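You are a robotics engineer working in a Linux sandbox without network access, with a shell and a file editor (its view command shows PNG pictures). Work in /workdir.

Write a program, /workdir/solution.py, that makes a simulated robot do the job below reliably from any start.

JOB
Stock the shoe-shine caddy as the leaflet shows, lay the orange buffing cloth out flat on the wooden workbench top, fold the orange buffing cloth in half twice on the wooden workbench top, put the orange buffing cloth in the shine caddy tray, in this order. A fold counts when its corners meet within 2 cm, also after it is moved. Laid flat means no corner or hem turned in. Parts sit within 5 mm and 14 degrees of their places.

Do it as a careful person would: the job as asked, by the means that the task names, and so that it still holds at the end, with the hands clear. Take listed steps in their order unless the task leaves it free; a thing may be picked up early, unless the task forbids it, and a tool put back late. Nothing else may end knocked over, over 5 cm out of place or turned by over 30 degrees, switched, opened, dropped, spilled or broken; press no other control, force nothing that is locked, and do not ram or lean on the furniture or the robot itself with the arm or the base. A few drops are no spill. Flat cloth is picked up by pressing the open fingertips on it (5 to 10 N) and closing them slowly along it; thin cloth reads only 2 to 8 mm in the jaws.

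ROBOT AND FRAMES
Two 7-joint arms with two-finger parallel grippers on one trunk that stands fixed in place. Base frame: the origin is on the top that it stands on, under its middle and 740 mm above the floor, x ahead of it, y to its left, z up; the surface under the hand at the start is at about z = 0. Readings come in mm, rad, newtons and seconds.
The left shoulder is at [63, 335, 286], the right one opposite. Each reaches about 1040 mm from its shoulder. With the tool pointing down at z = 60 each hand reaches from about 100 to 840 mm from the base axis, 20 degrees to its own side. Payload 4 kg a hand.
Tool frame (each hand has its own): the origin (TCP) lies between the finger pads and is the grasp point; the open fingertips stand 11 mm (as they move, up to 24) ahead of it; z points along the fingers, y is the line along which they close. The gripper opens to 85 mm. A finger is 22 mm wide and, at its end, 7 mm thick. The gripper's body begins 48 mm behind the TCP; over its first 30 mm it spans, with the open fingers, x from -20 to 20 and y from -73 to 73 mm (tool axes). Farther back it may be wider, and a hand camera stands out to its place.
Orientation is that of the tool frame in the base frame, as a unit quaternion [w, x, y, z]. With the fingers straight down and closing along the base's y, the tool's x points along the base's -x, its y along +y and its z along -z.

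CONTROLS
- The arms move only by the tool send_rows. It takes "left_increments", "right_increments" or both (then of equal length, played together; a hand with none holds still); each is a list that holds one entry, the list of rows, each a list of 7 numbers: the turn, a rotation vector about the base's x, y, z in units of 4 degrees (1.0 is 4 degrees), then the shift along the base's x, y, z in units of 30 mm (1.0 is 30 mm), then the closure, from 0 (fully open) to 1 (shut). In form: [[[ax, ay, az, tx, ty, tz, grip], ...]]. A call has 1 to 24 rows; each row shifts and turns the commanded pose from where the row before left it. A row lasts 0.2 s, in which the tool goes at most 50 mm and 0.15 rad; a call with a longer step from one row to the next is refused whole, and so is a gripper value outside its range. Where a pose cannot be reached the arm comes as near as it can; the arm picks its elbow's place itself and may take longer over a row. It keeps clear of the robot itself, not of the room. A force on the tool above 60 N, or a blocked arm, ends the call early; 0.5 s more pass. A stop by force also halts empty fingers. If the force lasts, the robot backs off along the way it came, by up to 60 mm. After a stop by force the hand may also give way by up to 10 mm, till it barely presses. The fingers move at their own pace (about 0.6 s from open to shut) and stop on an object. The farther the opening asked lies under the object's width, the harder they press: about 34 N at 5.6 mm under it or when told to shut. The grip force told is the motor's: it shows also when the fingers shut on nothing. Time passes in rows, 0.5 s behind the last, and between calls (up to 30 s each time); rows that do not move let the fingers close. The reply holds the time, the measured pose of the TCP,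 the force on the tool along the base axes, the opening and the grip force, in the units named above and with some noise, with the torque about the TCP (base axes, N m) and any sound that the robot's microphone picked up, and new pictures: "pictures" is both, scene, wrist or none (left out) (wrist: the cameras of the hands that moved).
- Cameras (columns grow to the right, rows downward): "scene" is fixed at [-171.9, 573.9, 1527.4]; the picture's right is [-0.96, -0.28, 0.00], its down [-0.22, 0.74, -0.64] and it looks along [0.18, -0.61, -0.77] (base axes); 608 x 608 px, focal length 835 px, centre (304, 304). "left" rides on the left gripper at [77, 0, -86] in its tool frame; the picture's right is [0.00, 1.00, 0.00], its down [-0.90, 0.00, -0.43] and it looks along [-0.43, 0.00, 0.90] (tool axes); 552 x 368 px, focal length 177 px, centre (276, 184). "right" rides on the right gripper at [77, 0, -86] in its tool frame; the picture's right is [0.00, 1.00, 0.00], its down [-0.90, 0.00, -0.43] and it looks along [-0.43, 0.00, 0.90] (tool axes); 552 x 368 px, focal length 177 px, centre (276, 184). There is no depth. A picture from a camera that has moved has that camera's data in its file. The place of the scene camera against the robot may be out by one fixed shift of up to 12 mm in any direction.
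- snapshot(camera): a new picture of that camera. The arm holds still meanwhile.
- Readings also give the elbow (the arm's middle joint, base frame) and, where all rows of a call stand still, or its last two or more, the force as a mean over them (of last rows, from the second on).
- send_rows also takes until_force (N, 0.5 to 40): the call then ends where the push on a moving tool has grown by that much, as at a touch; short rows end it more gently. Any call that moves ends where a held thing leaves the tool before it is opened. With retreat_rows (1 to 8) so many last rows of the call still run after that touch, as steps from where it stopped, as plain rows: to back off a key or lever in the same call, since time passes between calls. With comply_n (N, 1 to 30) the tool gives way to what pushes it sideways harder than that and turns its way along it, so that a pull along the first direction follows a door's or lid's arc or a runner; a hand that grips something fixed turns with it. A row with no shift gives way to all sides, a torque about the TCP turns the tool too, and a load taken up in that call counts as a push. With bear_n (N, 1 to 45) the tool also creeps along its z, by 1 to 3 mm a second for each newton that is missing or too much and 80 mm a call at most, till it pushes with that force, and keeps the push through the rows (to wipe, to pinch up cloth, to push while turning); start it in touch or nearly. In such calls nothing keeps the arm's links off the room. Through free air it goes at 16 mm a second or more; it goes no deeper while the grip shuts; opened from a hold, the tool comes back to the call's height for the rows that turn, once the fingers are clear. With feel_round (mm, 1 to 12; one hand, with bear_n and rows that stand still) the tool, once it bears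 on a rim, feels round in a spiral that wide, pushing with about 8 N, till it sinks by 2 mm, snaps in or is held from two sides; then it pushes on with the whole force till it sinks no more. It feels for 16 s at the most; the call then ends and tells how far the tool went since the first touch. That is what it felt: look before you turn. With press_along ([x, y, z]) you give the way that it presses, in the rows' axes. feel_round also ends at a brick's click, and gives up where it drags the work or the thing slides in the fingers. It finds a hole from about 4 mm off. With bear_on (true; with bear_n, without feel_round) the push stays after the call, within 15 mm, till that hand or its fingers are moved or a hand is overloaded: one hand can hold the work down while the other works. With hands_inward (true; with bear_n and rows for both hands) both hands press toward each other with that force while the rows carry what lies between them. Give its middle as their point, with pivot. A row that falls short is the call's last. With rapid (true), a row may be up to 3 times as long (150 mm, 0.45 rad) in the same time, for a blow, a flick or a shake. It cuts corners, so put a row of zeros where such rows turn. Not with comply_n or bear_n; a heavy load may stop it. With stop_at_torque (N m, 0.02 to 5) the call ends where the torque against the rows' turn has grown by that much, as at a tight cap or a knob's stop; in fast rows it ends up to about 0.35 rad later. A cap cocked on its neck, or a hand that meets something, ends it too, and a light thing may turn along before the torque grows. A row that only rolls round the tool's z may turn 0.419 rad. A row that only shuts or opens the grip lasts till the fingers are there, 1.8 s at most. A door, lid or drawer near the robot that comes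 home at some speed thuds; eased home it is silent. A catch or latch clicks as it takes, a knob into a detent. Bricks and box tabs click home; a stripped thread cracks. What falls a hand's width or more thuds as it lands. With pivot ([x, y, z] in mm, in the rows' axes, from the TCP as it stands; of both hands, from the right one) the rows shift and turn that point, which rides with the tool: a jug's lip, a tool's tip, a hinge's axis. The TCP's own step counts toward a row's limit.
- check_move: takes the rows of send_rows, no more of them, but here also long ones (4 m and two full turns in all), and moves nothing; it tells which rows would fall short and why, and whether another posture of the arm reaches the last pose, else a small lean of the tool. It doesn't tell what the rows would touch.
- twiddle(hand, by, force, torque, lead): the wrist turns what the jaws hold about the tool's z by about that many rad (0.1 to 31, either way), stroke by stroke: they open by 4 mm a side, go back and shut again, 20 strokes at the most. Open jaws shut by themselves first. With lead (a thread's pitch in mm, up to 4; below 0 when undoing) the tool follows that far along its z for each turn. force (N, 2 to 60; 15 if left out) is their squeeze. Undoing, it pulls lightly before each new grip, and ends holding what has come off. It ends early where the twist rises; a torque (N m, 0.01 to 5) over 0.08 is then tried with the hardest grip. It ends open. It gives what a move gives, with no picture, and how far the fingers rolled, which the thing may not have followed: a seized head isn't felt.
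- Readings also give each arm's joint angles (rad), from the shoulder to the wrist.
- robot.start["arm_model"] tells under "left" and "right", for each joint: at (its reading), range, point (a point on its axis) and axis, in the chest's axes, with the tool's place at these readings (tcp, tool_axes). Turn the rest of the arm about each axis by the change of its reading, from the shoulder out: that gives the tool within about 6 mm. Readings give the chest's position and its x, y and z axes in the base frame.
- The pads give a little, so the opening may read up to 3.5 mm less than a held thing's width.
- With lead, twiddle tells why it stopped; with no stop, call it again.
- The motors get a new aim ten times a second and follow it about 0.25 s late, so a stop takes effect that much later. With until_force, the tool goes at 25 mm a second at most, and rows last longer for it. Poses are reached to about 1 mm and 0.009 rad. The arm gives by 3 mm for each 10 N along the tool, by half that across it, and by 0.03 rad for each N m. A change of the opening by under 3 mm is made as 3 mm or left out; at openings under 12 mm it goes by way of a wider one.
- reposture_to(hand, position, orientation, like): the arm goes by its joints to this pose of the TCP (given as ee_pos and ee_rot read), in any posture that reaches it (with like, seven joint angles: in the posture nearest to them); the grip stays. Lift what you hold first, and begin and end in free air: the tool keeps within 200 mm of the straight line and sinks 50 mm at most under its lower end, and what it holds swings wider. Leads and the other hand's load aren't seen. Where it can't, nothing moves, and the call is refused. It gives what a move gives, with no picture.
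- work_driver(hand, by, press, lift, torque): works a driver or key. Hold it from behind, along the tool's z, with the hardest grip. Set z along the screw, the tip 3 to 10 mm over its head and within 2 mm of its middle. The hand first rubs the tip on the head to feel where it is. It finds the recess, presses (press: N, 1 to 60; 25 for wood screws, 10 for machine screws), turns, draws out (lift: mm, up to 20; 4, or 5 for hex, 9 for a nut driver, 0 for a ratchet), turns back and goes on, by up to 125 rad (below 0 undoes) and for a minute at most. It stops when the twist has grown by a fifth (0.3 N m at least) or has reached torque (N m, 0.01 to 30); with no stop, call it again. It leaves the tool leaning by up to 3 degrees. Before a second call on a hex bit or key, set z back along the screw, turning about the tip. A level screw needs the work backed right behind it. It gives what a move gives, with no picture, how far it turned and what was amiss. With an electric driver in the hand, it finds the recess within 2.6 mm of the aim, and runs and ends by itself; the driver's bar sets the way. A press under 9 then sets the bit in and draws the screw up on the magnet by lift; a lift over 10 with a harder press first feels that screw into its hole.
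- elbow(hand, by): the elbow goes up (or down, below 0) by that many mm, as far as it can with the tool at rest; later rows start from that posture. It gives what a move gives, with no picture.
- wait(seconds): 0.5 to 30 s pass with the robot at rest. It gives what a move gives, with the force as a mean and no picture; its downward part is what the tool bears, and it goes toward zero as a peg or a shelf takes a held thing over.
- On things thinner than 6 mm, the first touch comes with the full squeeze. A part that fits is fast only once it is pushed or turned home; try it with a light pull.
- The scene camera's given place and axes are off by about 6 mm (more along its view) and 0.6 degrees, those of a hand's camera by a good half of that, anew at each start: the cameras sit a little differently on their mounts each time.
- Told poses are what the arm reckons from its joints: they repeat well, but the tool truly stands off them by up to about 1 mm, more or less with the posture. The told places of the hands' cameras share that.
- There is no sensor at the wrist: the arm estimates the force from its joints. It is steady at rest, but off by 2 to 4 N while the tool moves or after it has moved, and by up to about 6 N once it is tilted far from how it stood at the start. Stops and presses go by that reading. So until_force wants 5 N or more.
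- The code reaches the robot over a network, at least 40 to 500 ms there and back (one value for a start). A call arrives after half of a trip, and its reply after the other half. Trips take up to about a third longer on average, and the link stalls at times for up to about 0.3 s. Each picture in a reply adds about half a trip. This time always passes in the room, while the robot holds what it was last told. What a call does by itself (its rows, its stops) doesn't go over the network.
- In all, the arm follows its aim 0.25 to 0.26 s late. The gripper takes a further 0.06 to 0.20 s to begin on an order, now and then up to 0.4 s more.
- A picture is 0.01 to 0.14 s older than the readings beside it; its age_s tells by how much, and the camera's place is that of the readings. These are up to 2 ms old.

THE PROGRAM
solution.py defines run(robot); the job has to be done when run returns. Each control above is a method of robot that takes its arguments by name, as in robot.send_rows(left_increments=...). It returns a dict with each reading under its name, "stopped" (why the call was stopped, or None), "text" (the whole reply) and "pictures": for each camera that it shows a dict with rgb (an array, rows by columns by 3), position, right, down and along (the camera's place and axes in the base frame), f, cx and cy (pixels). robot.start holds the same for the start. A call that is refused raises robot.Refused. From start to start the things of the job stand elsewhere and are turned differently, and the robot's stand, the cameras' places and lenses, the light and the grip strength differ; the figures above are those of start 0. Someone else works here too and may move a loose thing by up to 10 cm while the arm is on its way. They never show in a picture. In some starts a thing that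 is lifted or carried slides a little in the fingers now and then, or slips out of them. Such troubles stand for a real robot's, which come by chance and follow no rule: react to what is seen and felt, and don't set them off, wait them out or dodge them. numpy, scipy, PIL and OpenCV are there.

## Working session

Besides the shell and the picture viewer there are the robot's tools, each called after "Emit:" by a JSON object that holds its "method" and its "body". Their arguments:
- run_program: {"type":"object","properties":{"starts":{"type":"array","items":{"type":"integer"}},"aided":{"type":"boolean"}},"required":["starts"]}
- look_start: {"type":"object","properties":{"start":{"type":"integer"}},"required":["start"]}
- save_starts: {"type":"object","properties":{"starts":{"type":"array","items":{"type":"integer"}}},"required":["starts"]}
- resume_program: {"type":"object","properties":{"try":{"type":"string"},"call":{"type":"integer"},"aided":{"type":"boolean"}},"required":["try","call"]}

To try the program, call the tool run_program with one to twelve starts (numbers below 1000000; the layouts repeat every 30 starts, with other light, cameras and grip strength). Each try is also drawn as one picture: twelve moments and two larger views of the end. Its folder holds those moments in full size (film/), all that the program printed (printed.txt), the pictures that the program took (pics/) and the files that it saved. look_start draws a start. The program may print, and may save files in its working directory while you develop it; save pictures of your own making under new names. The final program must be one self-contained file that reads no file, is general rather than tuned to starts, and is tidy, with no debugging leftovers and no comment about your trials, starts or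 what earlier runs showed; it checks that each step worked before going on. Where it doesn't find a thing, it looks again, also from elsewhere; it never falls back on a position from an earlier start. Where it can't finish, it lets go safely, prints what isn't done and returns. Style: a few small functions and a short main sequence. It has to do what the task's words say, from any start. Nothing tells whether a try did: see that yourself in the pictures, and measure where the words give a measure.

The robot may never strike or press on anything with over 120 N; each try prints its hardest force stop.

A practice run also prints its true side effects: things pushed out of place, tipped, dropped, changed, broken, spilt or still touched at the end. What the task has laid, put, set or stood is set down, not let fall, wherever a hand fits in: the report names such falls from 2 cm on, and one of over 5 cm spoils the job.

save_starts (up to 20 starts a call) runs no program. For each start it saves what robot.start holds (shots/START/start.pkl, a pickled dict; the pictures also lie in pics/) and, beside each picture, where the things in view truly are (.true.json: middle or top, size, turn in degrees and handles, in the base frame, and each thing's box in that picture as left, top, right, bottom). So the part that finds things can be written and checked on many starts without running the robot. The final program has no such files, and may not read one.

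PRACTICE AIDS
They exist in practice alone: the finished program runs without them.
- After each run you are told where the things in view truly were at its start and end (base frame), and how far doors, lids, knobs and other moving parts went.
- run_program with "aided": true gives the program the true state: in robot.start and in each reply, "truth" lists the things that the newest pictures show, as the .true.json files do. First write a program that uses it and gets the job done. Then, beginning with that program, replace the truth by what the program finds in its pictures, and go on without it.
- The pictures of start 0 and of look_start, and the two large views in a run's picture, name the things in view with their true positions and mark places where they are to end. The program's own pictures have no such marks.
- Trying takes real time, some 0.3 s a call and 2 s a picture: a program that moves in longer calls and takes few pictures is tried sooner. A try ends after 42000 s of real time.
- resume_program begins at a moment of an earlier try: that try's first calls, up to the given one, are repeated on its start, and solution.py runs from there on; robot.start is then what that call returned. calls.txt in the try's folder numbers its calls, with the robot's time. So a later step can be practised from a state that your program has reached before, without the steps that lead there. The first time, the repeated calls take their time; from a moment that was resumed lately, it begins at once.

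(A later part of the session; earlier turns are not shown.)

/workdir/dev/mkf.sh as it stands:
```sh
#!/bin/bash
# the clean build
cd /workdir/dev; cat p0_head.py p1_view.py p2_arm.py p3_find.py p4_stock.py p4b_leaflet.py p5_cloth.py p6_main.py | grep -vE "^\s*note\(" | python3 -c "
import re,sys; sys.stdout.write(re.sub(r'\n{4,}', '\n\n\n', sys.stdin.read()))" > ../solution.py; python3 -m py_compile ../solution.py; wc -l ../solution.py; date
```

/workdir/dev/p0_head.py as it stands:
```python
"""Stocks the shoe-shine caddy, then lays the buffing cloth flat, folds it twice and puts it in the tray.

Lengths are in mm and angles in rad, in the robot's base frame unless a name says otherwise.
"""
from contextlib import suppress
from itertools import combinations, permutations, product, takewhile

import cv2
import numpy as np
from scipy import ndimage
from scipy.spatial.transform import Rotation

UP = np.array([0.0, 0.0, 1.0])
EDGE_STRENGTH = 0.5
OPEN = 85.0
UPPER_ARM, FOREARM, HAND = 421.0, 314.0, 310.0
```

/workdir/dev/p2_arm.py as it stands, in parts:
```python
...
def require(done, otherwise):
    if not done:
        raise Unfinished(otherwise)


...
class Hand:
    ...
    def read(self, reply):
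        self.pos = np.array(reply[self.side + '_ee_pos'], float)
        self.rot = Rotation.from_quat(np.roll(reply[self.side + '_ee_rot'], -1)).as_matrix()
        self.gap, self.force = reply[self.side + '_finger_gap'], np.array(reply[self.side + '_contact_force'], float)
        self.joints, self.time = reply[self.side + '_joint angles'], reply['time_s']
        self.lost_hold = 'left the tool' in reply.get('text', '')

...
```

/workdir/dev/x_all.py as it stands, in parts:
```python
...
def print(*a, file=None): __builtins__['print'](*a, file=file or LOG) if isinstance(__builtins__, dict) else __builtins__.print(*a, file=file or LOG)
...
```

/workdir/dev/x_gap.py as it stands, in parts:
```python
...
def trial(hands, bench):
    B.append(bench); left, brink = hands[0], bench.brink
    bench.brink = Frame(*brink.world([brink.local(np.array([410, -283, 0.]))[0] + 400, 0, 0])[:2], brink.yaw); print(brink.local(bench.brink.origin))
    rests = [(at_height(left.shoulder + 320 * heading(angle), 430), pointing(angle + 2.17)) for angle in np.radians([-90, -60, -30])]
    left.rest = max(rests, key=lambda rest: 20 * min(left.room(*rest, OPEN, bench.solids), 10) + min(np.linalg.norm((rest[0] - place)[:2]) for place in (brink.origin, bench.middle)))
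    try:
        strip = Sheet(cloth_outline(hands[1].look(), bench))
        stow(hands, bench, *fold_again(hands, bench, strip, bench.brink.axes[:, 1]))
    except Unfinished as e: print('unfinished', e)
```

```bash
cd /workdir/dev; python3 - <<'E'
s=open('x_gap.py').read()
s=s.replace("+ 400, 0, 0]","+ 398, 0, 0]").replace("B = []\n","B = []\n_req = require\ndef require(ok, why):\n    if 'corner' in why or 'neatly' in why: print('check', bool(ok), why)\n    else: _req(ok, why)\n")
open('x_gap.py','w').write(s)
E
timeout 200 python3 mkres.py 082 114 x_gap; python3 -m py_compile ../solution.py; grep -n "def require" -A3 p0_head.py p1_view.py p2_arm.py
```

```text
2049 ../solution.py
p2_arm.py:14:def require(done, otherwise):
p2_arm.py-15-    if not done:
p2_arm.py-16-        raise Unfinished(otherwise)
p2_arm.py-17-
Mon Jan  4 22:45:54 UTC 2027
```

Emit:
{"method": "resume_program", "body": {"try": "082_start114", "call": 655, "aided": true}}

```text
start 114: the program ran to its end; ended at 1732 s after 136 calls; force stops 0; side effects: none; picture: runs/085_start114/film.png
truly, at the start (base frame, mm): black polish tin middle [497.0, -811.0, 21.0], turned -48.0 degrees; tan polish tin middle [581.0, -752.0, 12.0], turned 31.0 degrees; leather cream bottle middle [569.0, -624.0, 48.0], turned -92.0 degrees; polish dauber middle [644.0, -629.0, 55.0], turned -121.0 degrees; orange buffing cloth middle [237.0, -191.0, 21.0], its own corners [[175.0, -187.0, 1.0], [172.0, -270.0, 18.0], [278.0, -135.0, 1.0], [237.0, -92.0, 2.0]], 22% lying open; wooden workbench top top [410.0, -283.0, 0.0], turned -45.0 degrees; shine caddy tray top [436.0, -533.0, 18.0], turned -45.0 degrees; wooden shine caddy middle [410.0, -559.0, 28.0], turned -45.0 degrees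; caddy leaflet middle [472.0, -170.0, 133.0], turned -47.0 degrees; shining board middle [449.0, -598.0, 6.0], turned -45.0 degrees
truly, at the end (base frame, mm): black polish tin middle [279.0, -583.0, 30.0], turned -5.0 degrees; tan polish tin middle [325.0, -629.0, 30.0], turned -19.0 degrees; leather cream bottle middle [363.0, -668.0, 54.0], turned -111.0 degrees; polish dauber middle [394.0, -697.0, 61.0], turned -141.0 degrees; orange buffing cloth middle [434.0, -528.0, 23.0], its own corners [[418.0, -436.0, 33.0], [431.0, -417.0, 24.0], [430.0, -419.0, 19.0], [415.0, -436.0, 34.0]], 27% lying open; wooden workbench top top [410.0, -283.0, 0.0], turned -45.0 degrees; shine caddy tray top [436.0, -533.0, 18.0], turned -45.0 degrees; wooden shine caddy middle [410.0, -559.0, 28.0], turned -45.0 degrees; shining board middle [449.0, -597.0, 6.0], turned -45.0 degrees; caddy leaflet middle [739.0, -443.0, 133.0], turned -52.0 degrees; blue work t-shirt middle [169.0, 159.0, 44.0], its own corners (two of the hem, then the upper outer ends) [[108.0, 87.0, 4.0], [163.0, 180.0, 2.0], [203.0, 11.0, 12.0], [78.0, 152.0, 1.0]], the middle of its top edge [270.0, 214.0, 4.0], 12% lying open
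58] [[-261, 73, 2], [24, 70, -10], [16, 66, -26], [-259, 75, 1]] 70.4 None [-0.01, 0.22, -0.98]
look [-102, -55, 358] [[-260, 73, 2], [25, 70, -11], [14, 68, -27], [-258, 75, 1]] 70.4 None [-0.0, 0.22, -0.98]
f2 [64, 24, 5] [[-260, 73, 2], [25, 70, -11], [14, 68, -27], [-258, 75, 1]] 85.1 None [0.67, 0.73, -0.17]
f1 [-14, 25, 4] [[-260, 73, 2], [25, 70, -11], [14, 68, -27], [-258, 75, 1]] 85.1 None [0.67, 0.73, -0.17]
loose [5, 26, 4] [[-260, 73, 2], [28, 67, -4], [16, 54, -23], [-258, 75, 1]] 18.4 None [0.67, 0.73, -0.17]
f1 [6, 24, 4] [[-260, 73, 2], [28, 66, -6], [19, 54, -23], [-258, 75, 1]] 18.4 None [0.67, 0.73, -0.17]
shut [6, 24, 4] [[-260, 73, 2], [31, 68, 7], [27, 58, -4], [-258, 75, 1]] 2.3 None [0.66, 0.73, -0.17]
force 34.8
f8 [-254, 29, 16] [[-261, 72, 1], [-276, 72, 23], [-266, 67, 32], [-259, 74, 1]] 2.3 None [-0.56, -0.46, -0.69]
look [-246, -31, 290] [[-260, 73, 1], [-279, 74, 3], [-276, 71, 15], [-259, 74, 1]] 16.0 None [0.0, -0.0, -1.0]
check False the corners of the second fold do not meet
look [-265, -63, 287] [[-218, 84, 2], [-224, 100, 2], [-225, 96, 13], [-215, 83, 1]] 85.1 None [0.0, -0.0, -1.0]
look [-270, -63, 287] [[-168, -5, 2], [-156, 8, 2], [-160, 6, 13], [-167, -8, 1]] 70.4 None [0.0, 0.0, -1.0]
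look [-137, 15, 286] [[19, -8, -4], [32, 4, 1], [29, 3, 12], [19, -11, -7]] 70.4 None [-0.0, -0.0, -1.0]
f2 [65, 9, 3] [[19, -8, -4], [32, 4, 1], [29, 3, 12], [19, -11, -7]] 85.1 None [0.66, 0.73, -0.18]
f1 [-15, 4, 5] [[19, -8, -4], [32, 4, 1], [29, 3, 12], [19, -11, -7]] 85.1 None [0.66, 0.73, -0.17]
loose [3, 5, 4] [[19, -8, -2], [32, 4, 1], [29, 3, 12], [20, -11, -3]] 18.4 None [0.66, 0.73, -0.17]
f1 [6, 6, 4] [[19, -8, -3], [32, 4, 1], [29, 3, 12], [20, -11, -5]] 18.4 None [0.66, 0.73, -0.17]
shut [6, 5, 4] [[20, -8, 6], [32, 4, 8], [30, 4, 10], [20, -11, 5]] 4.3 None [0.66, 0.73, -0.17]
force 8.8
f4 [-106, 0, 330] [[-105, -14, 344], [-105, -2, 356], [-107, -2, 353], [-103, -17, 345]] 4.3 None [-0.0, 0.0, -1.0]
check True the four corners are 4.3 mm thick in the fingers
f8 [-150, 398, 275] [[-143, 385, 288], [-155, 390, 299], [-154, 389, 295], [-141, 383, 289]] 4.3 None [0.0, -0.39, -0.92]
f4 [-296, 185, 47] [[-293, 168, 56], [-308, 170, 64], [-306, 171, 60], [-292, 167, 57]] 4.3 None [0.0, -0.75, -0.66]
look [-221, 183, 290] [[-295, 162, 33], [-318, 158, 24], [-316, 158, 19], [-293, 160, 34]] 15.7 None [-0.0, 0.0, -1.0]
check True the cloth does not lie neatly in the tray
check True the top corner stands 6 mm high in the tray
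```

```bash
cd /workdir/dev; bash mkf.sh; python3 lint.py; diff clean082.py ../solution.py; grep -nE "truth|pickle|open\(|note\(|trial|debug|earlier|TODO|^import|^from" ../solution.py; head -30 ../solution.py; cp ../solution.py final.py
(timeout 300 python3 t_all.py 1 > /tmp/t1.log 2>&1 &) ; timeout 300 python3 t_all.py 2 > /tmp/t2.log 2>&1; sleep 8; tail -3 /tmp/t1.log /tmp/t2.log 2>/dev/null || { tail -n 3 /tmp/t1.log; tail -n 3 /tmp/t2.log; }; cmp ../solution.py final.py && echo same
```

```text
2049 ../solution.py
unused top []
unknown set() longest 155
1219c1219
< PATIENCE = 9000  # seconds after which no new try at the cloth is begun
---
> PATIENCE = 14000  # seconds after which no new try at the cloth is begun
1924c1924
<         moved, turned = slide(hands, bench, middle, out, ways)
---
>         moved, turned = slide(hands, bench, middle, out, ways + [(0, [(-320, aside, 0)])])
2001c2001
<     require(inside and packet.fits([SHORT / 2, LONG / 2], 22, 11, 14, 12), 'the cloth does not lie neatly in the tray')
---
>     require(inside and packet.fits([SHORT / 2, LONG / 2], 22, 11, 8, 8), 'the cloth does not lie neatly in the tray')
2023c2023
<     for _ in range(8):
---
>     for _ in range(14):
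5:from contextlib import suppress
6:from itertools import combinations, permutations, product, takewhile
8:import cv2
9:import numpy as np
10:from scipy import ndimage
11:from scipy.spatial.transform import Rotation
1592:def stroke_open(carry):
1611:    if done and carry.pressed and stroke_open(carry):
"""Stocks the shoe-shine caddy, then lays the buffing cloth flat, folds it twice and puts it in the tray.

Lengths are in mm and angles in rad, in the robot's base frame unless a name says otherwise.
"""
from contextlib import suppress
from itertools import combinations, permutations, product, takewhile

import cv2
import numpy as np
from scipy import ndimage
from scipy.spatial.transform import Rotation

UP = np.array([0.0, 0.0, 1.0])
EDGE_STRENGTH = 0.5
OPEN = 85.0
UPPER_ARM, FOREARM, HAND = 421.0, 314.0, 310.0


# ---------------------------------------------------------------- geometry and pictures

def unit(v):
    v = np.asarray(v, float)
    return v / np.maximum(np.linalg.norm(v, axis=-1, keepdims=True), 1e-9)


def dot(a, b):
    return (a * b).sum(-1)


def arccos(value):
slide [-76.  -0.   0.] [array([-76.,  -5., 310.]), array([-349.,  314.,  390.])]
The caddy is stocked, and the folded cloth lies in its tray.
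calls 408 cpu 112
slide [-76.   0.   0.] [array([-368., -405.,  430.]), array([-76.,   9., 310.])]
The caddy is stocked, and the folded cloth lies in its tray.
calls 421 cpu 106
same
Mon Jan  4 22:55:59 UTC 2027
```

View /workdir/runs/082_start123/film.png

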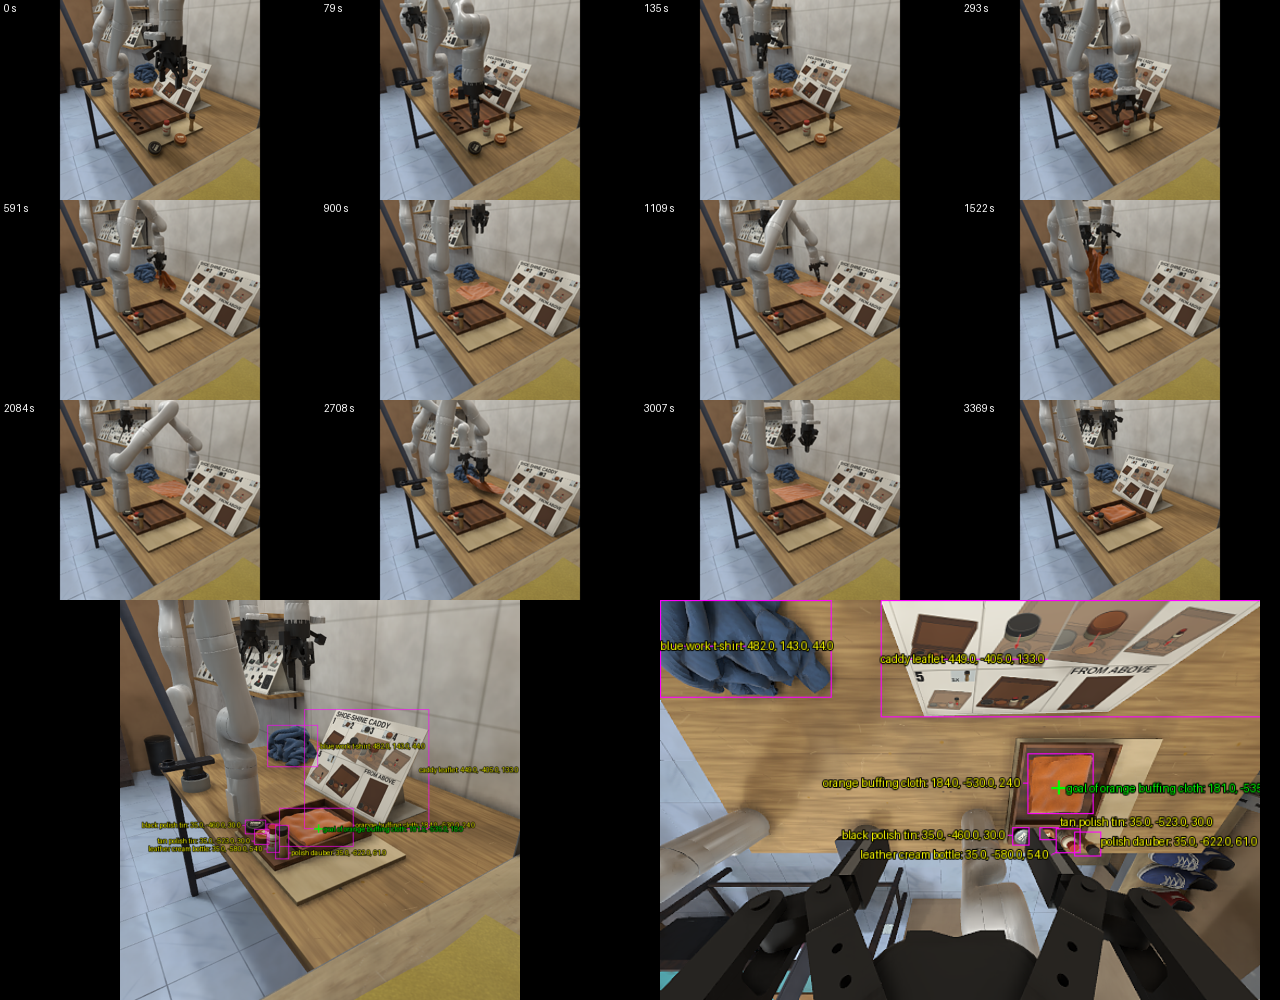

